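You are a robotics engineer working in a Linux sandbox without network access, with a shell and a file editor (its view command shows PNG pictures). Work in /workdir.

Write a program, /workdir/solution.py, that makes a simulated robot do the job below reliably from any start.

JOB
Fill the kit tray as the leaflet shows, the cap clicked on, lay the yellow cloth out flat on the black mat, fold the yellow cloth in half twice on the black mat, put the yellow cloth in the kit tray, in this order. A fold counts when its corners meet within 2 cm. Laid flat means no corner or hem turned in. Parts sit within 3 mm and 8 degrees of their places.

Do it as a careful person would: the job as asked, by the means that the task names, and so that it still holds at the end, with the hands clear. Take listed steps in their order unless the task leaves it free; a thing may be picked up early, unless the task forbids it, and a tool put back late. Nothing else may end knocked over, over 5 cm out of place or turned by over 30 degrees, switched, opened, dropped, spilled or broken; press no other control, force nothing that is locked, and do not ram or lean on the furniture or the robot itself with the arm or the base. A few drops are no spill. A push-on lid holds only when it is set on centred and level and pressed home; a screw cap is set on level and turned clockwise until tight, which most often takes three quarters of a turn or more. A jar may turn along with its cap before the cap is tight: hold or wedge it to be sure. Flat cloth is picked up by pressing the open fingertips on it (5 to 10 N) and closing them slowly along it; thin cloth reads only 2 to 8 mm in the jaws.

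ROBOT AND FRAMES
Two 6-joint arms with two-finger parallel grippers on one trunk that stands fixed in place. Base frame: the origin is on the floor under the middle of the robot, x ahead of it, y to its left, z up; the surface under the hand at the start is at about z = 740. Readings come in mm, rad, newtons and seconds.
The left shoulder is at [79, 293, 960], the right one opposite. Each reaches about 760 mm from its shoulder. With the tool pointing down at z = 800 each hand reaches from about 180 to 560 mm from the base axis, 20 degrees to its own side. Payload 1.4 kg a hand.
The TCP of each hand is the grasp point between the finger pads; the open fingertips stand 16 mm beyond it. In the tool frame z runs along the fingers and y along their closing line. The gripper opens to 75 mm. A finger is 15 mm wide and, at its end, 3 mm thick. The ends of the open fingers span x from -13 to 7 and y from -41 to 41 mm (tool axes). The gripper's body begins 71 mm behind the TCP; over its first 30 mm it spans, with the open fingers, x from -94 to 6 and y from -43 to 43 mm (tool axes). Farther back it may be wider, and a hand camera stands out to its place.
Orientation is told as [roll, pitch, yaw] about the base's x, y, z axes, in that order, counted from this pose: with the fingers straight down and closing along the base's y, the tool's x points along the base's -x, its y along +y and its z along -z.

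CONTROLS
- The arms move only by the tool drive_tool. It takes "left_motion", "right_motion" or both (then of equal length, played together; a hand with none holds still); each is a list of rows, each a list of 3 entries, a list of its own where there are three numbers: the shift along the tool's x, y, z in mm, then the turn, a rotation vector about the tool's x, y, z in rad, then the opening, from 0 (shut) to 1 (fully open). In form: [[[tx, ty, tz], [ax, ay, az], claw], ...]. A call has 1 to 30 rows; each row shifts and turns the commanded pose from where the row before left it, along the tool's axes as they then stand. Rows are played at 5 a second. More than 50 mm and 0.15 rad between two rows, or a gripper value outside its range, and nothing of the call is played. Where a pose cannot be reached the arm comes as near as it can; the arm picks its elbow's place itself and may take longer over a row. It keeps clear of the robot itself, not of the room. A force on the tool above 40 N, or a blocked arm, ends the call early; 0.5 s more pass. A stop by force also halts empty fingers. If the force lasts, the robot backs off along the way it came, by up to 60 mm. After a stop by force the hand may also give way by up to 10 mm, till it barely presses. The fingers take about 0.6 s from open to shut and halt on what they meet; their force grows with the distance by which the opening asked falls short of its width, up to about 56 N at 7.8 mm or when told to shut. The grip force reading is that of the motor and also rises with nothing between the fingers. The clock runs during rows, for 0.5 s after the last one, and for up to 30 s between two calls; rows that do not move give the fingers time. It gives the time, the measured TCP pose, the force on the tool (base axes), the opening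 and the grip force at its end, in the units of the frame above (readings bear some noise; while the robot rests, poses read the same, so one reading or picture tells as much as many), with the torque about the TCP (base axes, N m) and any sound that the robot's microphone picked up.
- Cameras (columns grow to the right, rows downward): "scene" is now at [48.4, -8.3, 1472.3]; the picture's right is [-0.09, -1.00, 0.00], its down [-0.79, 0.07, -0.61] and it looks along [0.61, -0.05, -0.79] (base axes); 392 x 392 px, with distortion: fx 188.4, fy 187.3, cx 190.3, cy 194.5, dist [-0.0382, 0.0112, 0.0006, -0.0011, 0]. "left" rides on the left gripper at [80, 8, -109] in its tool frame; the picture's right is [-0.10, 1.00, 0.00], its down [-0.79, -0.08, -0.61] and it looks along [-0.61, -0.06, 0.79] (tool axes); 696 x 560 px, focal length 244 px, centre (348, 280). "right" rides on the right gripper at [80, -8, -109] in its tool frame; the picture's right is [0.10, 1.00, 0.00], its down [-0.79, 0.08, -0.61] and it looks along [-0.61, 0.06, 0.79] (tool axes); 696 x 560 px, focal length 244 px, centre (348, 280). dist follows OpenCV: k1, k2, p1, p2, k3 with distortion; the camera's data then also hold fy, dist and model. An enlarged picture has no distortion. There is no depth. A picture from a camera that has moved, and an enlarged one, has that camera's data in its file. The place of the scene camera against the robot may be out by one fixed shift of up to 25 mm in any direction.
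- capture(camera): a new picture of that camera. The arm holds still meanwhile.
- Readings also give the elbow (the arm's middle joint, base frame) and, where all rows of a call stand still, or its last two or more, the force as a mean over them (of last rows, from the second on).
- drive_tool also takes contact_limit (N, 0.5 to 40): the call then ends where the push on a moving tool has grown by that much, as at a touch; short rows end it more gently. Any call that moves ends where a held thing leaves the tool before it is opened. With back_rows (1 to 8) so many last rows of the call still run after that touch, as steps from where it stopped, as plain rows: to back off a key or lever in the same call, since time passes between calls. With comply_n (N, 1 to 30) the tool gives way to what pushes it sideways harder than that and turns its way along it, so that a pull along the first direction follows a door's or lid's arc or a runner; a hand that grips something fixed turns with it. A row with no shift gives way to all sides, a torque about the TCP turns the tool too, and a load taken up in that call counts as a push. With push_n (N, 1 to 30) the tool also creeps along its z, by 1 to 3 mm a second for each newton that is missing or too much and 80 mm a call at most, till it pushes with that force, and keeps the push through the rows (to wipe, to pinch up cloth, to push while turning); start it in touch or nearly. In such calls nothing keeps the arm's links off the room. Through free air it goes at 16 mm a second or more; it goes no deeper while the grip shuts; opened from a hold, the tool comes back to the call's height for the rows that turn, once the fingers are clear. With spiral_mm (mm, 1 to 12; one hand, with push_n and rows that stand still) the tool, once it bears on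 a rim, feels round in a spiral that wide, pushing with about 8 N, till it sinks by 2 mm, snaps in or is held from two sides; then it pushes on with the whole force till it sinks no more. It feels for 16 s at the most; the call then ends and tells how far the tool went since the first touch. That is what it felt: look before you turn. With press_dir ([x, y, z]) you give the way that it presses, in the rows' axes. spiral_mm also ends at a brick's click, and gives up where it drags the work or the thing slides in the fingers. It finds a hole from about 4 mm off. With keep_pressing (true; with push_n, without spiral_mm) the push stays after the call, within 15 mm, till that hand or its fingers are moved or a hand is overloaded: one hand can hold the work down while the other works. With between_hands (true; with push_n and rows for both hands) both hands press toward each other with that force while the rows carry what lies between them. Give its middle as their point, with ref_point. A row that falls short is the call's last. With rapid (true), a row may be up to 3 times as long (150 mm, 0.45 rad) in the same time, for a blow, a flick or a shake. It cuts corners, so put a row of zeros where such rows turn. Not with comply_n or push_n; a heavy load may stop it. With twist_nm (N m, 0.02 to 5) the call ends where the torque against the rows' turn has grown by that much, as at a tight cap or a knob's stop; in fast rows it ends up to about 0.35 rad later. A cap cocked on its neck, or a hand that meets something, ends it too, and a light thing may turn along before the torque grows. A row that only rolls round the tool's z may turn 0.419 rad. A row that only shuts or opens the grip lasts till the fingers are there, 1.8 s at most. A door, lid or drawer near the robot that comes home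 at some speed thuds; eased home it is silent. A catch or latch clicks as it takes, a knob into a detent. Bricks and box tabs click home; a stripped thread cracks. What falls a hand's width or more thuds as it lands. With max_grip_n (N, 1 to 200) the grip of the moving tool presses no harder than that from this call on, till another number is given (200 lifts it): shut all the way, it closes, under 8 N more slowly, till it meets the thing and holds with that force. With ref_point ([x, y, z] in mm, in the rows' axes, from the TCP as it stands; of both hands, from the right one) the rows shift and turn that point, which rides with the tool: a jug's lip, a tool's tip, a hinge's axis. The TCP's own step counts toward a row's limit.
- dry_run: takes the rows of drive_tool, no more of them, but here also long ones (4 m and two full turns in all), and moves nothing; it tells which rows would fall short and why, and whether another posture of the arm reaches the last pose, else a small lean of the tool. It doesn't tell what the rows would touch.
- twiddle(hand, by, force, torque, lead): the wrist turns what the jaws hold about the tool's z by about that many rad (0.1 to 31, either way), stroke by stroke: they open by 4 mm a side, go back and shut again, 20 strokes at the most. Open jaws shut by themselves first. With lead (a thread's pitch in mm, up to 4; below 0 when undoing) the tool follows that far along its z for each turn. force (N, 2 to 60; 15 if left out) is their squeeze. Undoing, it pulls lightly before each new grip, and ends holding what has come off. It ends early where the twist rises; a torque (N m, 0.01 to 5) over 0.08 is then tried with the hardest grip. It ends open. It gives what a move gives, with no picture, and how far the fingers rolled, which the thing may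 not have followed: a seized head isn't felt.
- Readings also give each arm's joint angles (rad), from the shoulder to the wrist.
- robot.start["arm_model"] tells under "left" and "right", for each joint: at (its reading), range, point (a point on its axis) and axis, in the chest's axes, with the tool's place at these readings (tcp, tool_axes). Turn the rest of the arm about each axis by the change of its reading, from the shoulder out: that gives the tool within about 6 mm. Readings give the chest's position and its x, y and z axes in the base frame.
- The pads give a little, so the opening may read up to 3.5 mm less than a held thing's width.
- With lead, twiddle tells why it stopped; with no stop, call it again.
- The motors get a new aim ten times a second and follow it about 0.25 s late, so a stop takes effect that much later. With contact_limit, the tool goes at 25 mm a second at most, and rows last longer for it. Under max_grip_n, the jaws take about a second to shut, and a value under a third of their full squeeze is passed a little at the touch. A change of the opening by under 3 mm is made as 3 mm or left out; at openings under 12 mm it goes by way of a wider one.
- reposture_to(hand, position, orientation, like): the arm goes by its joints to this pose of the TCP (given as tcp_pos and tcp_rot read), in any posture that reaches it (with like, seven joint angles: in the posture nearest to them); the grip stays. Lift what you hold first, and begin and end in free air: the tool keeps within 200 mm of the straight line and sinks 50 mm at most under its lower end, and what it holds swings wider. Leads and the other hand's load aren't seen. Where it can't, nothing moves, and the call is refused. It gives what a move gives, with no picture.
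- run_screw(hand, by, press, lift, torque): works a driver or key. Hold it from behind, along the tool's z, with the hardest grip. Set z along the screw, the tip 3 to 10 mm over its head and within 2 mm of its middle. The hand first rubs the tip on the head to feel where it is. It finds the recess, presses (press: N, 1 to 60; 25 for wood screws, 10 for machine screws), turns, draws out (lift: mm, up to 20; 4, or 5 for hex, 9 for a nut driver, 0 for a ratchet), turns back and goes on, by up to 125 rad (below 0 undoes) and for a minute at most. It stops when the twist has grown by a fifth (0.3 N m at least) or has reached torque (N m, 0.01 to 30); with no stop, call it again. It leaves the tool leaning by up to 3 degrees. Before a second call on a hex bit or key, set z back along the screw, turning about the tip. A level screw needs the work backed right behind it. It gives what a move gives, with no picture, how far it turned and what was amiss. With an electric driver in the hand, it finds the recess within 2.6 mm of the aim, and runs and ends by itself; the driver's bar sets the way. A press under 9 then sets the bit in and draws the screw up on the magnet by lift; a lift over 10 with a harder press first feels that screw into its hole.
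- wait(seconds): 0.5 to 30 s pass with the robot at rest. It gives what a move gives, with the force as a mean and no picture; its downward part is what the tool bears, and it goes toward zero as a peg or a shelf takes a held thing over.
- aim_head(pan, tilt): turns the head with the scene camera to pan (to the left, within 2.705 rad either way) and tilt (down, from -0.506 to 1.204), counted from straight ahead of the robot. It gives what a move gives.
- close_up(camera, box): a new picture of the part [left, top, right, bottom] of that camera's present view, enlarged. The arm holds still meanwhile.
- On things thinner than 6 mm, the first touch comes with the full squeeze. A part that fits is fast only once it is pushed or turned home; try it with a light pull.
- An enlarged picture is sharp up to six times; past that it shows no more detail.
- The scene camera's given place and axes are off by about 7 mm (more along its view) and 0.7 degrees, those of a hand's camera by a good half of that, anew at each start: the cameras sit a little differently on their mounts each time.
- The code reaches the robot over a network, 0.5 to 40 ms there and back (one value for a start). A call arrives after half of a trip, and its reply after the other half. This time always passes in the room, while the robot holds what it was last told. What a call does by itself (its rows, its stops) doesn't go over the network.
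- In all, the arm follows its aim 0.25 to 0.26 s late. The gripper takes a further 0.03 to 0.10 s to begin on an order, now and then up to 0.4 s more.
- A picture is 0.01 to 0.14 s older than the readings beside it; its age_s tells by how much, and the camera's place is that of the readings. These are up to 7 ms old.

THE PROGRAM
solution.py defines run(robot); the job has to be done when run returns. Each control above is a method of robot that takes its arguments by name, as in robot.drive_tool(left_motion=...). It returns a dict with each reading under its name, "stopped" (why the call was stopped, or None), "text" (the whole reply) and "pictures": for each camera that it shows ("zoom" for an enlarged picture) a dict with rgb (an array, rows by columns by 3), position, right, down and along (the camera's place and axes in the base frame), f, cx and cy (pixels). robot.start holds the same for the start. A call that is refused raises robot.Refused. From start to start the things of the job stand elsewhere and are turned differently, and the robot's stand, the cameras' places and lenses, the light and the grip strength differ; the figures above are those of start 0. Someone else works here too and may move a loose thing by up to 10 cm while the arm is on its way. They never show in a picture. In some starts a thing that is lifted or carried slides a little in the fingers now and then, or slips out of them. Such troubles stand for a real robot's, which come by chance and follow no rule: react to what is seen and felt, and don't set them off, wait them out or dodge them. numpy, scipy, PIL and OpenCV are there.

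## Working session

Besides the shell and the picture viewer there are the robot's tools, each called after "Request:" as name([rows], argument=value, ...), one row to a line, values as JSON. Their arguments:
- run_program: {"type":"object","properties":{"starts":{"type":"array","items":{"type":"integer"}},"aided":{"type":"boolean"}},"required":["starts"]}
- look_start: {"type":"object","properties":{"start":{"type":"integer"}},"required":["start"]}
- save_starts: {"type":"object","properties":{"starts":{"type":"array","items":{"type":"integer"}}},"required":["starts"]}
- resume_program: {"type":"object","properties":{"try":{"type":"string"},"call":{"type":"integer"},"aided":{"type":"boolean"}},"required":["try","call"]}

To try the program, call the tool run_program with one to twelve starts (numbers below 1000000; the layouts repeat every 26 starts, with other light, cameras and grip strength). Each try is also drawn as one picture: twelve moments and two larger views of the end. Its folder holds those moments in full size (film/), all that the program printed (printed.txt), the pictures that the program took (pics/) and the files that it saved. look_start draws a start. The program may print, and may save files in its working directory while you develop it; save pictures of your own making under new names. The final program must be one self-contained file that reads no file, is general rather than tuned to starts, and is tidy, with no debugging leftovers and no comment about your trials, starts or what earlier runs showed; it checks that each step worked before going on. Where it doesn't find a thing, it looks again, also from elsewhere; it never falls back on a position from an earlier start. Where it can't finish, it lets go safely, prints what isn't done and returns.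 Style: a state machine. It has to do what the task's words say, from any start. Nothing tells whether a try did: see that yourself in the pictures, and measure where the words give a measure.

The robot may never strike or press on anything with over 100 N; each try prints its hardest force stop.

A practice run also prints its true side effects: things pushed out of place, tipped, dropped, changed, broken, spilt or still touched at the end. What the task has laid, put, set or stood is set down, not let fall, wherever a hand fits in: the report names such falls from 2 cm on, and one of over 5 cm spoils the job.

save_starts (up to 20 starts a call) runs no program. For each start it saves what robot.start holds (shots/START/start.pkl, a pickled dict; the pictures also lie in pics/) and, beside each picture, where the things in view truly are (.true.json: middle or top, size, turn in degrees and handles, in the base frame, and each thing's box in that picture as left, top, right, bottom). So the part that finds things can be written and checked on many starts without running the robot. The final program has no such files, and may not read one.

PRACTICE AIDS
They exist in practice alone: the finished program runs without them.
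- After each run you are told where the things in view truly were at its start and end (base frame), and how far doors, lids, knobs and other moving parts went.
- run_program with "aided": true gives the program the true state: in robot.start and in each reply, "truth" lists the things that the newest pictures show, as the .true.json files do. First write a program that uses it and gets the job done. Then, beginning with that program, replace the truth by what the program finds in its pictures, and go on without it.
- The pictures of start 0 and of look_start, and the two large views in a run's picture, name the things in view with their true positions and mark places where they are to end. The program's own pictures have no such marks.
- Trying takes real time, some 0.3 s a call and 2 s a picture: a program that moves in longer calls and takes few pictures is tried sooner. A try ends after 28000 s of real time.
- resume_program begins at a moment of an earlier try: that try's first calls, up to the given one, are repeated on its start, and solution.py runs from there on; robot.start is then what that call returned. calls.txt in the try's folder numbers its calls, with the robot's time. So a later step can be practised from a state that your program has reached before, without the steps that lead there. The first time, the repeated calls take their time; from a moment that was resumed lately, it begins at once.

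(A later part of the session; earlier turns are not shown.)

```bash
cd /workdir; cat src/30_rig.py src/60_cloth_moves.py
```

```text
# ---------------------------------------------------------------- both arms and the cameras

class Rig:
    """Moves the arms to true poses and takes pictures whose camera poses are true."""

    def __init__(self, robot):
        self.robot = robot
        self.arms = [Arm(name, robot.start) for name in HANDS]
        self.left, self.right = self.arms
        self.reply = robot.start
        self.mat = None
        self.scene = robot.start["pictures"]["scene"]
        self.scene_error = np.zeros(6)
        self.obstacles = {}

    def other(self, arm):
        return self.right if arm is self.left else self.left

    def heard(self, reply):
        self.reply = reply
        for arm in self.arms:
            arm.update(reply)
        return reply

    def play(self, paths, claws=None, **options):
        """Drive along paths of joint readings of equal length; True if the call ran to its end."""
        count = len(next(iter(paths.values())))
        for first in range(0, count, 30):
            motions = {}
            for arm, path in paths.items():
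                claw = np.broadcast_to((claws or {}).get(arm, arm.claw), count)
                motions[arm.name + "_motion"] = [arm.row_to(*row) for row in list(zip(path, claw))[first:first + 30]]
            reply = self.heard(self.robot.drive_tool(**motions, **options))
            short = "out of reach" in reply["text"] and any(norm(arm.pose[0] - arm.goal[0]) > 25 for arm in paths)
            if reply["stopped"] or short or "push_n" in options or "comply_n" in options:
                for arm in paths:
                    arm.rest_here()
            if reply["stopped"] or short:
                return False
        return True

    def sync(self, *arms):
        """In free air, give the robot an absolute aim so that its commanded pose is known again."""
        for arm in arms:
            if arm.in_step:
                continue
            position, axes = arm.chain(arm.aim)[:2]
            angles = Rotation.from_matrix(axes @ TOOL_DOWN).as_euler("xyz")
            like = np.zeros(7)
            like[arm.joints] = arm.aim
            try:
                self.heard(self.robot.reposture_to(hand=arm.name, position=position.tolist(),
                                                   orientation=angles.tolist(), like=like.tolist()))
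            except self.robot.Refused:
                continue
            arm.command, arm.lead, arm.in_step = (position, axes), np.zeros(6), not self.reply["stopped"]

    @staticmethod
    def joint_path(arm, poses):
        path = []
        for pose in poses:
            q = arm.reach(pose, -0.02)
            if q is None:
                raise Trouble(f"the {arm.name} hand cannot reach {np.round(pose[0])}")
            path.append(q)
        return path

    def move(self, goals, step=20.0, claws=None, **options):
        """Move hands in straight lines through their lists of poses, in step with each other."""
        poses = {arm: [] for arm in goals}
        starts = {arm: arm.goal for arm in goals}
        for ends in zip(*goals.values()):
            twists = {arm: twist_between(starts[arm], end) for arm, end in zip(goals, ends)}
            count = max(max(norm(t[:3]) / step, norm(t[3:]) / min(0.105, step / 150)) for t in twists.values())
            count = max(int(np.ceil(count)), 1)
            for arm, end in zip(goals, ends):
                poses[arm] += [shifted(starts[arm], twists[arm] * (i + 1) / count) for i in range(count)]
                starts[arm] = end
        return self.play({arm: self.joint_path(arm, poses[arm]) for arm in goals}, claws, **options)

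    def line(self, arm, *poses, step=20.0, claw=None, **options):
        return self.move({arm: poses}, step, None if claw is None else {arm: claw}, **options)

    def shift(self, arm, offset, **options):
        position, axes = arm.goal
        return self.line(arm, (position + offset, axes), **options)

    def grip(self, claws, rows=4, **options):
        return self.play({arm: [arm.aim] * rows for arm in claws}, claws, **options)

    def settle(self, *arms, within=2.0):
        """Lead the joints on until friction no longer keeps the hands off their aims."""
        for _ in range(4):
            off = [arm for arm in arms if norm(arm.pose[0] - arm.goal[0]) > within]
            for arm in off:
                arm.lead = arm.lead + np.clip(arm.aim - arm.q, -0.02, 0.02)
            if not off or not self.play({arm: [arm.aim] for arm in off}):
                return

    def swing_path(self, arm, start, end, step):
        """A path by the joints that sinks no lower than the line between its ends."""
        heights = [arm.true_chain(q)[0][2] for q in (start, end)]
        for count in itertools.count(1):
            path = [start + (end - start) * i / count for i in range(count + 1)]
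            poses = [arm.chain(q)[:2] for q in path]
            twists = np.array([twist_between(a, b) for a, b in zip(poses, poses[1:])])
            if norm(twists[:, :3]).max() < step and norm(twists[:, 3:]).max() < 0.105:
                break
        for i in range(1, count):
            position, axes = arm.true_chain(path[i])[:2]
            lack = heights[0] + (heights[1] - heights[0]) * i / count - position[2]
            raised = arm.reach((position + UP * lack, axes), -0.02) if lack > 0 else None
            path[i] = path[i] if raised is None else raised
        return path[1:]

    def in_turns(self, left, right):
        """The two arms' paths, with pauses where they would come too near each other; None if there is no way."""
        balls = [[arm.balls(q) for q in path] for arm, path in zip(self.arms, (left, right))]
        gaps = np.array([[ball_gap(a, b) for b in balls[1]] for a in balls[0]])
        least = min(20.0, gaps[0, 0] - 1, gaps[-1, -1] - 1)
        ways = {(0, 0): []}
        for i, j in zip(*np.nonzero(gaps >= least)):
            before = [ways[cell] for cell in ((i - 1, j), (i, j - 1), (i - 1, j - 1)) if cell in ways]
            if before:
                ways[i, j] = min(before, key=len) + [(i, j)]
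        way = ways.get((len(left) - 1, len(right) - 1))
        return way and {self.left: [left[i] for i, _ in way], self.right: [right[j] for _, j in way]}

    def swing(self, goals, step=34.0, claws=None):
        """Take hands through free air to joint readings."""
        self.sync(*goals)
        paths = self.in_turns(*[[arm.aim] + (self.swing_path(arm, arm.aim, goals[arm], step) if arm in goals else [])
                                for arm in self.arms])
        if paths is None:
            raise Trouble("the arms are in each other's way")
        if not self.play({arm: paths[arm] for arm in goals}, claws):
            raise Trouble("an arm was stopped on its way: " + str(self.reply["stopped"]))
        for arm in goals:
            lag = np.clip(arm.aim - arm.q, -0.01, 0.01) * arm.lead / arm.friction
            arm.friction = np.clip(arm.friction + 0.15 * lag * arm.in_step, 0.001, 0.03)

    def park(self, *arms):
        """Swing the arms out to their sides, high above the bench."""
        self.swing({arm: np.array([-1.15, -0.1, 1.8, 1.35, 1.57, 0.0]) for arm in arms})

    def clearance(self, positions, axes, ignore=(), wall=None, skim=0.0):
        """For any number of hand poses, how far the hand keeps from the bench, the trunk and what stands about.

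        A wall (a point and a normal) is an upright plane that the hand has to stay in front of.
        The bench counts as lower by skim."""
        centres = positions[..., None, :] + Arm.HAND[:, :3] @ np.swapaxes(axes, -1, -2)
        beam = self.shelf().max(0)
        gaps = [centres[..., 2] - TABLE_Z + skim, norm(np.maximum(centres - beam, 0)[..., ::2]), norm(centres[..., :2]) - 90]
        gaps += [norm(centres[..., :2] - arm.base) - 75 for arm in self.arms]
        if wall is not None:
            gaps.append((centres[..., :2] - wall[0]) @ wall[1])
        for name, (frame, half, height) in self.obstacles.items():
            if name not in ignore:
                beyond = np.concatenate([np.abs(frame.local(centres)) - half, centres[..., 2:] - TABLE_Z - height], -1)
                gaps.append(norm(np.maximum(beyond, 0)))
        return (np.min(gaps, 0) - Arm.HAND[:, 3]).min(-1)

    def allows(self, arm, positions, axes, room=0.12, clear=12.0, **options):
        return (arm.rough_joints(positions, axes)[1] > room) & (self.clearance(positions, axes, **options) > clear)

    def apart(self, left, right):
        """The gap between the two arms at these joint readings."""
        return ball_gap(self.left.balls(left), self.right.balls(right))

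    def hand_view(self, arm, box=None, learn=True):
        if box is None:
            view = View(self.robot.capture(camera=arm.name)["pictures"][arm.name])
        else:
            view = View(self.robot.close_up(camera=arm.name, box=[int(v) for v in box])["pictures"]["zoom"])
        q = arm.joints_in(view)
        view.hand = arm.true_chain(q)[:2]
        view.position, view.axes = arm.camera(view.hand)
        for part in arm.fingers(arm.gap):
            view.hide(view.hand[0] + part @ view.hand[1].T, view.f * 0.012)
        if learn and self.learn_from(arm, q, view):
            view.hand = arm.true_chain(q)[:2]
            view.position, view.axes = arm.camera(view.hand)
        return view

    def learn_from(self, arm, q, view):
        """Improve the arm's calibration by the mat's edges in a picture."""
        slack = 2 * arm.slack(q)
        guesses = [None]
        if slack > 0.05:
            guesses += [np.r_[0, 0, 0, turn] for turn in np.vstack([np.eye(3), -np.eye(3)]) * slack / 3]
        fits = [fit_to_mat(view, self.mat, min(slack, 0.08), guess) for guess in guesses]
        camera, information, counts = max(fits, key=lambda fit: fit[2].sum())
        enough = np.sum(counts >= 10) >= 3 and counts.sum() >= 80 if slack > 0.05 else counts.sum() >= 25
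        if enough:
            arm.learn(q, camera, information)
        return enough

    def aim_head(self, xy):
        offset = at(xy) - self.scene["position"]
        self.heard(self.robot.aim_head(pan=heading(offset), tilt=float(np.arctan2(-offset[2], norm(offset[:2])))))
        self.scene = self.robot.capture(camera="scene")["pictures"]["scene"]

    def scene_view(self, points=None):
        """An undistorted picture of the scene camera, enlarged round these points."""
        whole = View(self.scene)
        size = np.array(whole.gray.shape[::-1])
        box = np.r_[0, 0, size]
        if points is not None:
            pixels = whole.project(points, shifted((whole.position, whole.axes), self.scene_error))
            half = np.clip(np.ptp(pixels, axis=0).max() / 2 + 2, size.min() / 12, size.min() / 2)
            middle = np.clip((pixels.min(0) + pixels.max(0)) / 2, half, size - half)
            box = np.r_[middle - half, middle + half]
        view = View(self.robot.close_up(camera="scene", box=[int(round(v)) for v in box])["pictures"]["zoom"])
        view.position, view.axes = shifted((view.position, view.axes), self.scene_error)
        for arm in self.arms:
            for hull in arm.hulls():
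                view.hide(hull)
        view.hide(self.shelf(12))
        return view

    def shelf(self, margin=0):
        """Corners of the beam that carries the two arms."""
        shift = np.mean([arm.error[12:15] for arm in self.arms], 0)
        top = self.left.point[0, 2] - 20
        return shift + np.array(list(itertools.product([-120, 160 + margin], [-420, 420], [top - 60, top])))

    def locate_mat(self):
        """Find the mat with the scene camera and calibrate that camera on it."""
        for spot in ([430, 0], [430, 250], [430, -250]):
            self.aim_head(spot)
            self.mat = find_mat(self.scene_view(at(Frame(spot, 0).world(box_corners([330, 560])))))
            if self.mat is None:
                continue
            self.aim_head(self.mat.world([80, 60]))
            view = self.scene_view(at(self.mat.world(box_corners(MAT_HALF + 50))))
            camera, _, counts = fit_to_mat(view, self.mat, 0.02)
            if np.sum(counts >= 10) >= 3:
                self.scene_error = twist_between((view.position, view.axes), camera)
                return
        raise Trouble("the black mat was not found")

    def survey_poses(self, arm, count):
        """Joint readings, as unlike as can be, from which the hand's camera sees much of the mat."""
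        generator = np.random.default_rng(0)
        outline = at(polygon_samples(self.mat.world(box_corners(MAT_HALF)), 8)[0])
        candidates = []
        for _ in range(4000):
            xy = arm.base + generator.uniform(230, 620) * towards(
                heading(self.mat.xy - arm.base) + generator.uniform(-0.9, 0.9))
            yaw = heading(xy - arm.base) + generator.uniform(-1.4, 1.4)
            pose = (at(xy, generator.uniform(150, 300)),
                    hand_axes(yaw, generator.uniform(-0.3, 0.8)) @ rot([generator.uniform(-0.45, 0.45), 0, 0]))
            position, axes = arm.camera(pose)
            local = (outline - position) @ axes
            u, v = (local[:, :2] / np.maximum(local[:, 2:], 1)).T
            seen = (np.abs(u) < 1.25) & (v > -1.0) & (v < np.where(np.abs(u) < 0.6, 0.0, 0.3))
            hand = arm.outline(pose)
            if (seen.reshape(4, -1).sum(1).min() < 3 or seen.sum() < 22 or hand[:, 2].min() < TABLE_Z + 130
                    or hand[:, 0].min() < 190 or self.mat.local(hand)[:, 0].max() > 300):
                continue
            q = arm.reach(pose, 0.15)
            if q is not None:
                candidates.append((q, arm.camera_slope(q)[1] / arm.PLAY[:, None]))
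            if len(candidates) >= 90:
                break
        normal, chosen = np.linalg.inv(arm.doubt), []
        while candidates and len(chosen) < count:
            gains = [np.linalg.slogdet(normal + slope.T @ slope)[1] for _, slope in candidates]
            q, slope = candidates.pop(int(np.argmax(gains)))
            normal = normal + slope.T @ slope
            chosen.append(q)
        return chosen

    def locate_fingers(self, arm):
        """Learn how the camera sits on the hand from the fingertips, held up before the room's walls."""
        brightest = 0
        for swing, wrist in itertools.product((0.0, 0.4, -0.5, -1.0), (0.2, -0.3)):
            self.swing({arm: np.array([swing, -0.3, 1.9, wrist, 1.57, 0.0])}, claws={arm: 1.0})
            view = self.hand_view(arm, [248, 190, 448, 350], learn=False)
            brightest = np.maximum(brightest, view.gray)
            arm.tip_rays = fingertip_rays(brightest, view, arm.tip_directions(np.zeros(6)))
            if arm.tip_rays is not None:
                return arm.refit()
        raise Trouble(f"the {arm.name} camera does not show its fingertips")

    def calibrate(self, arm):
        """Look at the mat from several postures; gives the pictures, with their true camera poses."""
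        poses, views = self.survey_poses(arm, 7), []
        while poses:
            q = poses.pop(int(np.argmin([np.abs(q - arm.aim).max() for q in poses])))
            self.swing({arm: q})
            views.append((arm.q.copy(), self.hand_view(arm)))
        if len(arm.sightings) < 4:
            raise Trouble(f"the {arm.name} camera does not show the mat")
        for q, view in views:
            view.position, view.axes = arm.camera(arm.true_chain(q)[:2])
            view.position, view.axes = fit_to_mat(view, self.mat, 0.01)[0]
        return [view for _, view in views]


def fingertip_rays(gray, view, expected):
    """Directions, in the camera's axes, of the two fingertips where they stand before a light ground."""
    gray = cv2.GaussianBlur(gray, (0, 0), 1.0)
    dark, light = np.percentile(gray[-len(gray) // 5:], 10), np.percentile(gray, 75)
    shade = np.clip((gray - dark) / (light - dark) * 2.5 - 0.4, 0, 1)
    size = int(0.04 * view.f)
    half = size // 2
    v, u = np.mgrid[-5 * size:5 * size + 1, -3 * size:3 * size + 1]
    rays = []
    for side, ray in zip((-1, 1), expected):
        # A fingertip is the point of a long dark wedge that leans inwards.
        across, near = u * side, np.maximum(np.abs(u), np.abs(v)) <= size
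        finger = (v > 2) & (across > 0.05 * v - 3) & (across < 0.5 * v)
        ground = near & ((v < -3) | (across < -0.3 * v - size / 3) | (across > v + size / 3))
        kernel = ground / ground.sum() - finger / finger.sum() - (finger & near) / (finger & near).sum()
        score = cv2.filter2D(shade, -1, kernel.astype(np.float32))
        score[:, np.abs((np.arange(gray.shape[1]) - view.centre[0]) / view.f - ray[0]) > 0.1] = 0
        score[:size] = score[-size:] = 0
        row, column = np.unravel_index(score.argmax(), score.shape)
        if score[row, column] < 0.75:
            return None
        patch = shade[row - half:row + half, column - half:column + half] < 0.5
        labels = ndimage.label(patch)[0]
        rows, columns = np.nonzero(patch & (labels == labels[-1, half + side * half // 4]))
        if len(rows) == 0 or rows.min() == 0:
            return None
        point = rows < rows.min() + 0.008 * view.f
        tip = np.array([column + columns[point].mean(), row + rows.min() - 0.5]) - half
        rays.append((tip - view.centre) / view.f)
    spread = np.abs(np.diff(rays - expected, axis=0))
    return np.array(rays) if (spread < [0.07, 0.02]).all() else None


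# ---------------------------------------------------------------- handling cloth

PINCH_GAP = 50.0


def tcp_for(tips, axes):
    """The TCP that puts the lowest point of the shut fingertips at tips."""
    return tips - axes @ [-3.0, 0.0, TIP] + UP * 10 * np.abs(axes[..., 2, :1])


def walls(spots):
    """For each of two hands at {arm: point}, the plane midway between them."""
    if len(spots) == 1:
        return dict.fromkeys(spots)
    middle = np.mean([spot[:2] for spot in spots.values()], 0)
    return {arm: (middle, unit(spot[:2] - middle)) for arm, spot in spots.items()}


class ClothHands:
    """Pinches cloth and carries it along paths of the fingertips."""

    TURN, TILT, ROLL = grid(np.arange(-4, 5) * 0.2, np.arange(-9, 13) * 0.1, np.arange(-4, 5) * 0.24)
    SWIVELS = Rotation.from_euler("ZXY", np.stack([TURN, ROLL, -TILT], -1)).as_matrix()

    def __init__(self, rig):
        self.rig = rig
        self.yaw, self.axes, self.bite = {}, {}, {}

    def tip(self, arm):
        position, axes = arm.goal
        return position - tcp_for(np.zeros(3), axes)

    def postures(self, arm, xy, closing=None, leeway=0.0):
        """Ways to pinch at xy as (cost, yaw, axes, joints); closing is the line on which the jaws are to shut."""
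        out = heading(xy - arm.base)
        yaws = out + np.arange(-18, 19) * 0.1
        if closing is not None:
            offs = np.arange(-int(leeway / 0.1), int(leeway / 0.1) + 1) * 0.1
            yaws = heading(closing) + np.r_[offs + np.pi / 2, offs - np.pi / 2]
        yaw, tilt = grid(out + wrap(yaws - out), np.arange(-0.5, 0.96, 0.05))
        axes = hand_axes(yaw, tilt)
        good = np.all([self.rig.allows(arm, tcp_for(at(xy, h), axes), axes) for h in (0, 50)], 0)
        cost = 0.5 * np.abs(tilt) + 0.1 * (yaw - out) ** 2
        if closing is not None:
            cost = cost + 4 * (towards(yaw) @ closing) ** 2
        joints = arm.rough_joints(tcp_for(at(xy), axes), axes)[0]
        best = {}
        for i in sorted(np.flatnonzero(good), key=cost.__getitem__):
            best.setdefault((yaw[i], round(tilt[i] / 0.1)), i)
        return [(cost[i], yaw[i], axes[i], joints[i]) for i in best.values()]

    def plan(self, spots, closings=None, leeway=0.0):
        """The cost and the postures for pinching at {arm: xy}, or None."""
        options = [self.postures(arm, xy, (closings or {}).get(arm), leeway) for arm, xy in spots.items()]
        choices = sorted(itertools.product(*options), key=lambda choice: sum(way[0] for way in choice))
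        for choice in choices[:400]:
            ways = dict(zip(spots, choice))
            if len(ways) == 1 or self.rig.apart(ways[self.rig.left][3], ways[self.rig.right][3]) > 25:
                return sum(way[0] for way in choice), ways
        return None

    def pose(self, arm, xy, height):
        return tcp_for(at(xy, height), self.axes[arm]), self.axes[arm]

    def slide(self, strokes, push, gaps=None, rows=7, others=None):
        """Press the fingertips on the bench and draw them along {arm: (from, to)} while the jaws go through gaps."""
        paths = dict(others or {})
        for arm, (start, end) in strokes.items():
            touches = self.rig.joint_path(arm, [self.pose(arm, xy, 2) for xy in np.linspace(start, end, rows + 1)])
            paths[arm] = [q + arm.give(q, -UP * push) for q in touches]
        claws = None if gaps is None else dict.fromkeys(strokes, np.linspace(*gaps, rows + 1) / FULL_GAP)
        return self.rig.play(paths, claws)

    def shove_plan(self, tracks, turn):
        """The cost and the hands' axes for drawing fingertips along {arm: points} while they turn, or None.

        A hand that does it alone has its jaws open, so both of its fingertips must be level."""
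        options = []
        for arm, points in tracks.items():
            out = np.arctan2(*(points - arm.base).T[::-1])
            swing, tilt = grid(np.arange(-6, 7) * 0.3, np.arange(0, 0.91, 0.15))
            axes = hand_axes(out.mean() + swing[:, None] + turn * np.linspace(-0.5, 0.5, len(points)), tilt[:, None],
                             out if len(tracks) == 2 else None)
            good = np.all([self.rig.allows(arm, tcp_for(at(points, h), axes), axes) for h in (0, 60)], (0, 2))
            joints = arm.rough_joints(tcp_for(at(points), axes), axes)[0]
            options.append([(0.5 * tilt[i] + 0.1 * swing[i] ** 2, axes[i], joints[i]) for i in np.flatnonzero(good)])
        for choice in sorted(itertools.product(*options), key=lambda choice: sum(way[0] for way in choice))[:200]:
            joints = {arm: way[2] for arm, way in zip(tracks, choice)}
            if len(tracks) == 1 or all(self.rig.apart(joints[self.rig.left][i], joints[self.rig.right][i]) > 25
                                       for i in (0, len(points) // 2, -1)):
                return sum(way[0] for way in choice), {arm: way[1] for arm, way in zip(tracks, choice)}
        return None

    def shove(self, tracks, axes, push=4.0):
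        """Press the fingertips on the cloth and draw it along {arm: points}."""
        rig, starts = self.rig, {arm: points[0] for arm, points in tracks.items()}
        self.approach(starts, {arm: (0, 0, axes[arm][0]) for arm in tracks}, 0 if len(tracks) == 2 else 64)
        self.hover(starts, 16)
        rig.settle(*starts, within=2.5)
        self.hover(starts, 2, step=6)
        self.slide({arm: (xy, xy) for arm, xy in starts.items()}, push, rows=1)
        aims = {arm: points[-1] for arm, points in tracks.items()}
        ends = {arm: aims[arm] + self.touch(arm) - starts[arm] for arm in tracks}
        touches = {arm: rig.joint_path(arm, zip(tcp_for(at(tracks[arm], 2), axes[arm]), axes[arm])) for arm in tracks}
        rig.play({arm: [q + arm.give(q, -UP * push) for q in touches[arm]] for arm in tracks})
        self.axes = {arm: axes[arm][-1] for arm in tracks}
        for _ in range(3):
            strokes = {arm: (xy, xy + ends[arm] - self.touch(arm)) for arm, xy in aims.items()}
            if max(norm(end - start) for start, end in strokes.values()) < 2:
                break
            self.slide(strokes, push, rows=1)
            aims = {arm: end for arm, (_, end) in strokes.items()}
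        ends = {arm: self.touch(arm) for arm in tracks}
        self.hover(ends, 4, step=50)
        self.hover(ends, 50)

    def touch(self, arm):
        """Where over the bench the fingertips are."""
        position, axes = arm.pose
        return (position - tcp_for(np.zeros(3), axes))[:2]

    def hover(self, spots, height, **options):
        self.rig.move({arm: [self.pose(arm, xy, height)] for arm, xy in spots.items()}, **options)

    def approach(self, spots, ways, opening):
        for arm in spots:
            self.yaw[arm], self.axes[arm] = ways[arm][1:3]
        self.rig.swing({arm: self.rig.joint_path(arm, [self.pose(arm, xy, 60)])[0] for arm, xy in spots.items()},
                       claws=dict.fromkeys(spots, opening / FULL_GAP))

    def pinch(self, spots, opening, push=6.0, yielding=None):
        """Pinch the cloth at {arm: xy}, while a hand that holds it already gives slack; True if all hold it."""
        rig, still = self.rig, {arm: (xy, xy) for arm, xy in spots.items()}
        self.hover(spots, 16, claws=dict.fromkeys(spots, opening / FULL_GAP))
        rig.settle(*spots, within=2.5)
        self.hover(spots, 2, step=6)
        self.slide(still, push, rows=2)
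        others = {}
        if yielding is not None:
            start = self.tip(yielding)[:2]
            slack = unit(next(iter(spots.values())) - start) * opening / 2
            others[yielding] = rig.joint_path(yielding, [self.pose(yielding, start + slack * min(i / 5, 1), 8) for i in range(1, 9)])
        if not self.slide(still, push, (opening, 0), others=others):
            rig.sync(*spots)
            self.slide(still, push, (0, 0), 4)
        self.hover(spots, 8, claws=dict.fromkeys(spots, 0))
        return self.holds(*spots)

    def take(self, arm, near, outward, opening=42.0, yielding=None):
        """With the hand hovering near it, pinch the point of the cloth that juts outward; True if it holds."""
        for attempt in range(3):
            view = self.rig.hand_view(arm, learn=False)
            spot = pinch_spot(view, near, outward, unit(self.axes[arm][:2, 1]), opening)
            if spot is None:
                return False
            self.hover({arm: spot}, 50, claws={arm: opening / FULL_GAP})
            if self.pinch({arm: spot}, opening, yielding=yielding):
                self.bite[arm] = opening
                return True
            opening, near, yielding = opening + 10, spot, None
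            self.hover({arm: spot}, 60, claws={arm: opening / FULL_GAP})
        return False

    def spread(self, outward, opening=PINCH_GAP):
        """Let go by undoing the pinch: press on the cloth and draw the outer fingers along {arm: outward}."""
        self.axes = {arm: arm.goal[1] for arm in outward}
        spots = {arm: self.tip(arm)[:2] for arm in outward}
        ends = {}
        for arm, axes in self.axes.items():
            ends[arm] = spots[arm] + axes[:2, 1] * np.sign(axes[:2, 1] @ outward[arm]) * (opening / 2 + 5)
        self.hover(spots, 2, step=6)
        self.slide({arm: (xy, xy) for arm, xy in spots.items()}, 4, rows=2)
        self.slide({arm: (spots[arm], ends[arm]) for arm in spots}, 4, (0, opening + 8))
        self.hover(ends, 4)
        self.hover(ends, 50)

    def holds(self, *arms):
        return all(0.5 < arm.gap < 25 for arm in arms)

    def carry_axes(self, arm, tip, turn, wall=None):
        """The hand's possible axes at a point of a path, and what they cost in twist of the pinched cloth."""
        axes = rot_z(self.yaw[arm] + turn) @ self.SWIVELS @ rot_z(-self.yaw[arm]) @ self.axes[arm]
        cost = self.TURN ** 2 + 0.5 * self.TILT ** 2 + 0.5 * self.ROLL ** 2
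        return axes, np.where(self.rig.allows(arm, tcp_for(tip, axes), axes, 0.16, 13, wall=wall), cost, np.inf)

    def carry(self, paths, turn=0.0, level=False, trail=None, step=20.0, **options):
        """Take the fingertips along {arm: points} while the hands turn.

        Level ends with both fingertips equally high; with trail, the fingers lean that way to lay the ridge over."""
        points = np.array([[self.tip(arm)] + list(path) for arm, path in paths.items()])
        way = np.r_[0, np.cumsum(norm(np.diff(points, axis=1)).max(0) + 1e-6)]
        marks = np.concatenate([np.linspace(a, b, int((b - a) / 50) + 2)[1:] for a, b in zip(way, way[1:])])
        tips = {arm: np.stack([np.interp(marks, way, values) for values in path.T], -1) for arm, path in zip(paths, points)}
        goals = {}
        for arm in paths:
            before, total, steps = arm.goal[1][None], np.zeros(1), []
            for i, mark in enumerate(marks):
                wall = walls({other: tips[other][i] for other in paths})[arm]
                axes, cost = self.carry_axes(arm, tips[arm][i], turn * mark / way[-1], wall)
                if level and i == len(marks) - 1:
                    cost = np.where(self.ROLL == 0, cost + 8 * self.TURN ** 2, np.inf)
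                if trail is not None:
                    lean = self.ROLL * (left_of(towards(self.yaw[arm])) @ trail)
                    cost = cost + 30 * (self.TURN ** 2 + self.TILT ** 2) - lean * (0.5 + 4 * (i == len(marks) - 1))
                axes, cost = axes[cost < np.inf], cost[cost < np.inf]
                if len(cost) == 0:
                    raise Trouble(f"the {arm.name} hand cannot reach {np.round(tips[arm][i])}")
                sums = total + 4 * (3 - axes.reshape(-1, 9) @ before.reshape(-1, 9).T)
                steps.append((axes, sums.argmin(1)))
                before, total = axes, sums.min(1) + cost
            index, goals[arm] = total.argmin(), []
            for tip, (axes, back) in zip(tips[arm][::-1], steps[::-1]):
                goals[arm].insert(0, (tcp_for(tip, axes[index]), axes[index]))
                index = back[index]
            self.yaw[arm], self.axes[arm] = self.yaw[arm] + turn, rot_z(turn) @ self.axes[arm]
        if not self.rig.move(goals, step, **options):
            raise Trouble("a hand was stopped: " + str(self.rig.reply["stopped"]))

    def let_go(self, *arms, opening=PINCH_GAP):
        self.rig.grip(dict.fromkeys(arms, opening / FULL_GAP), 3)
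        self.carry({arm: [self.tip(arm) + UP * 70] for arm in arms})
```

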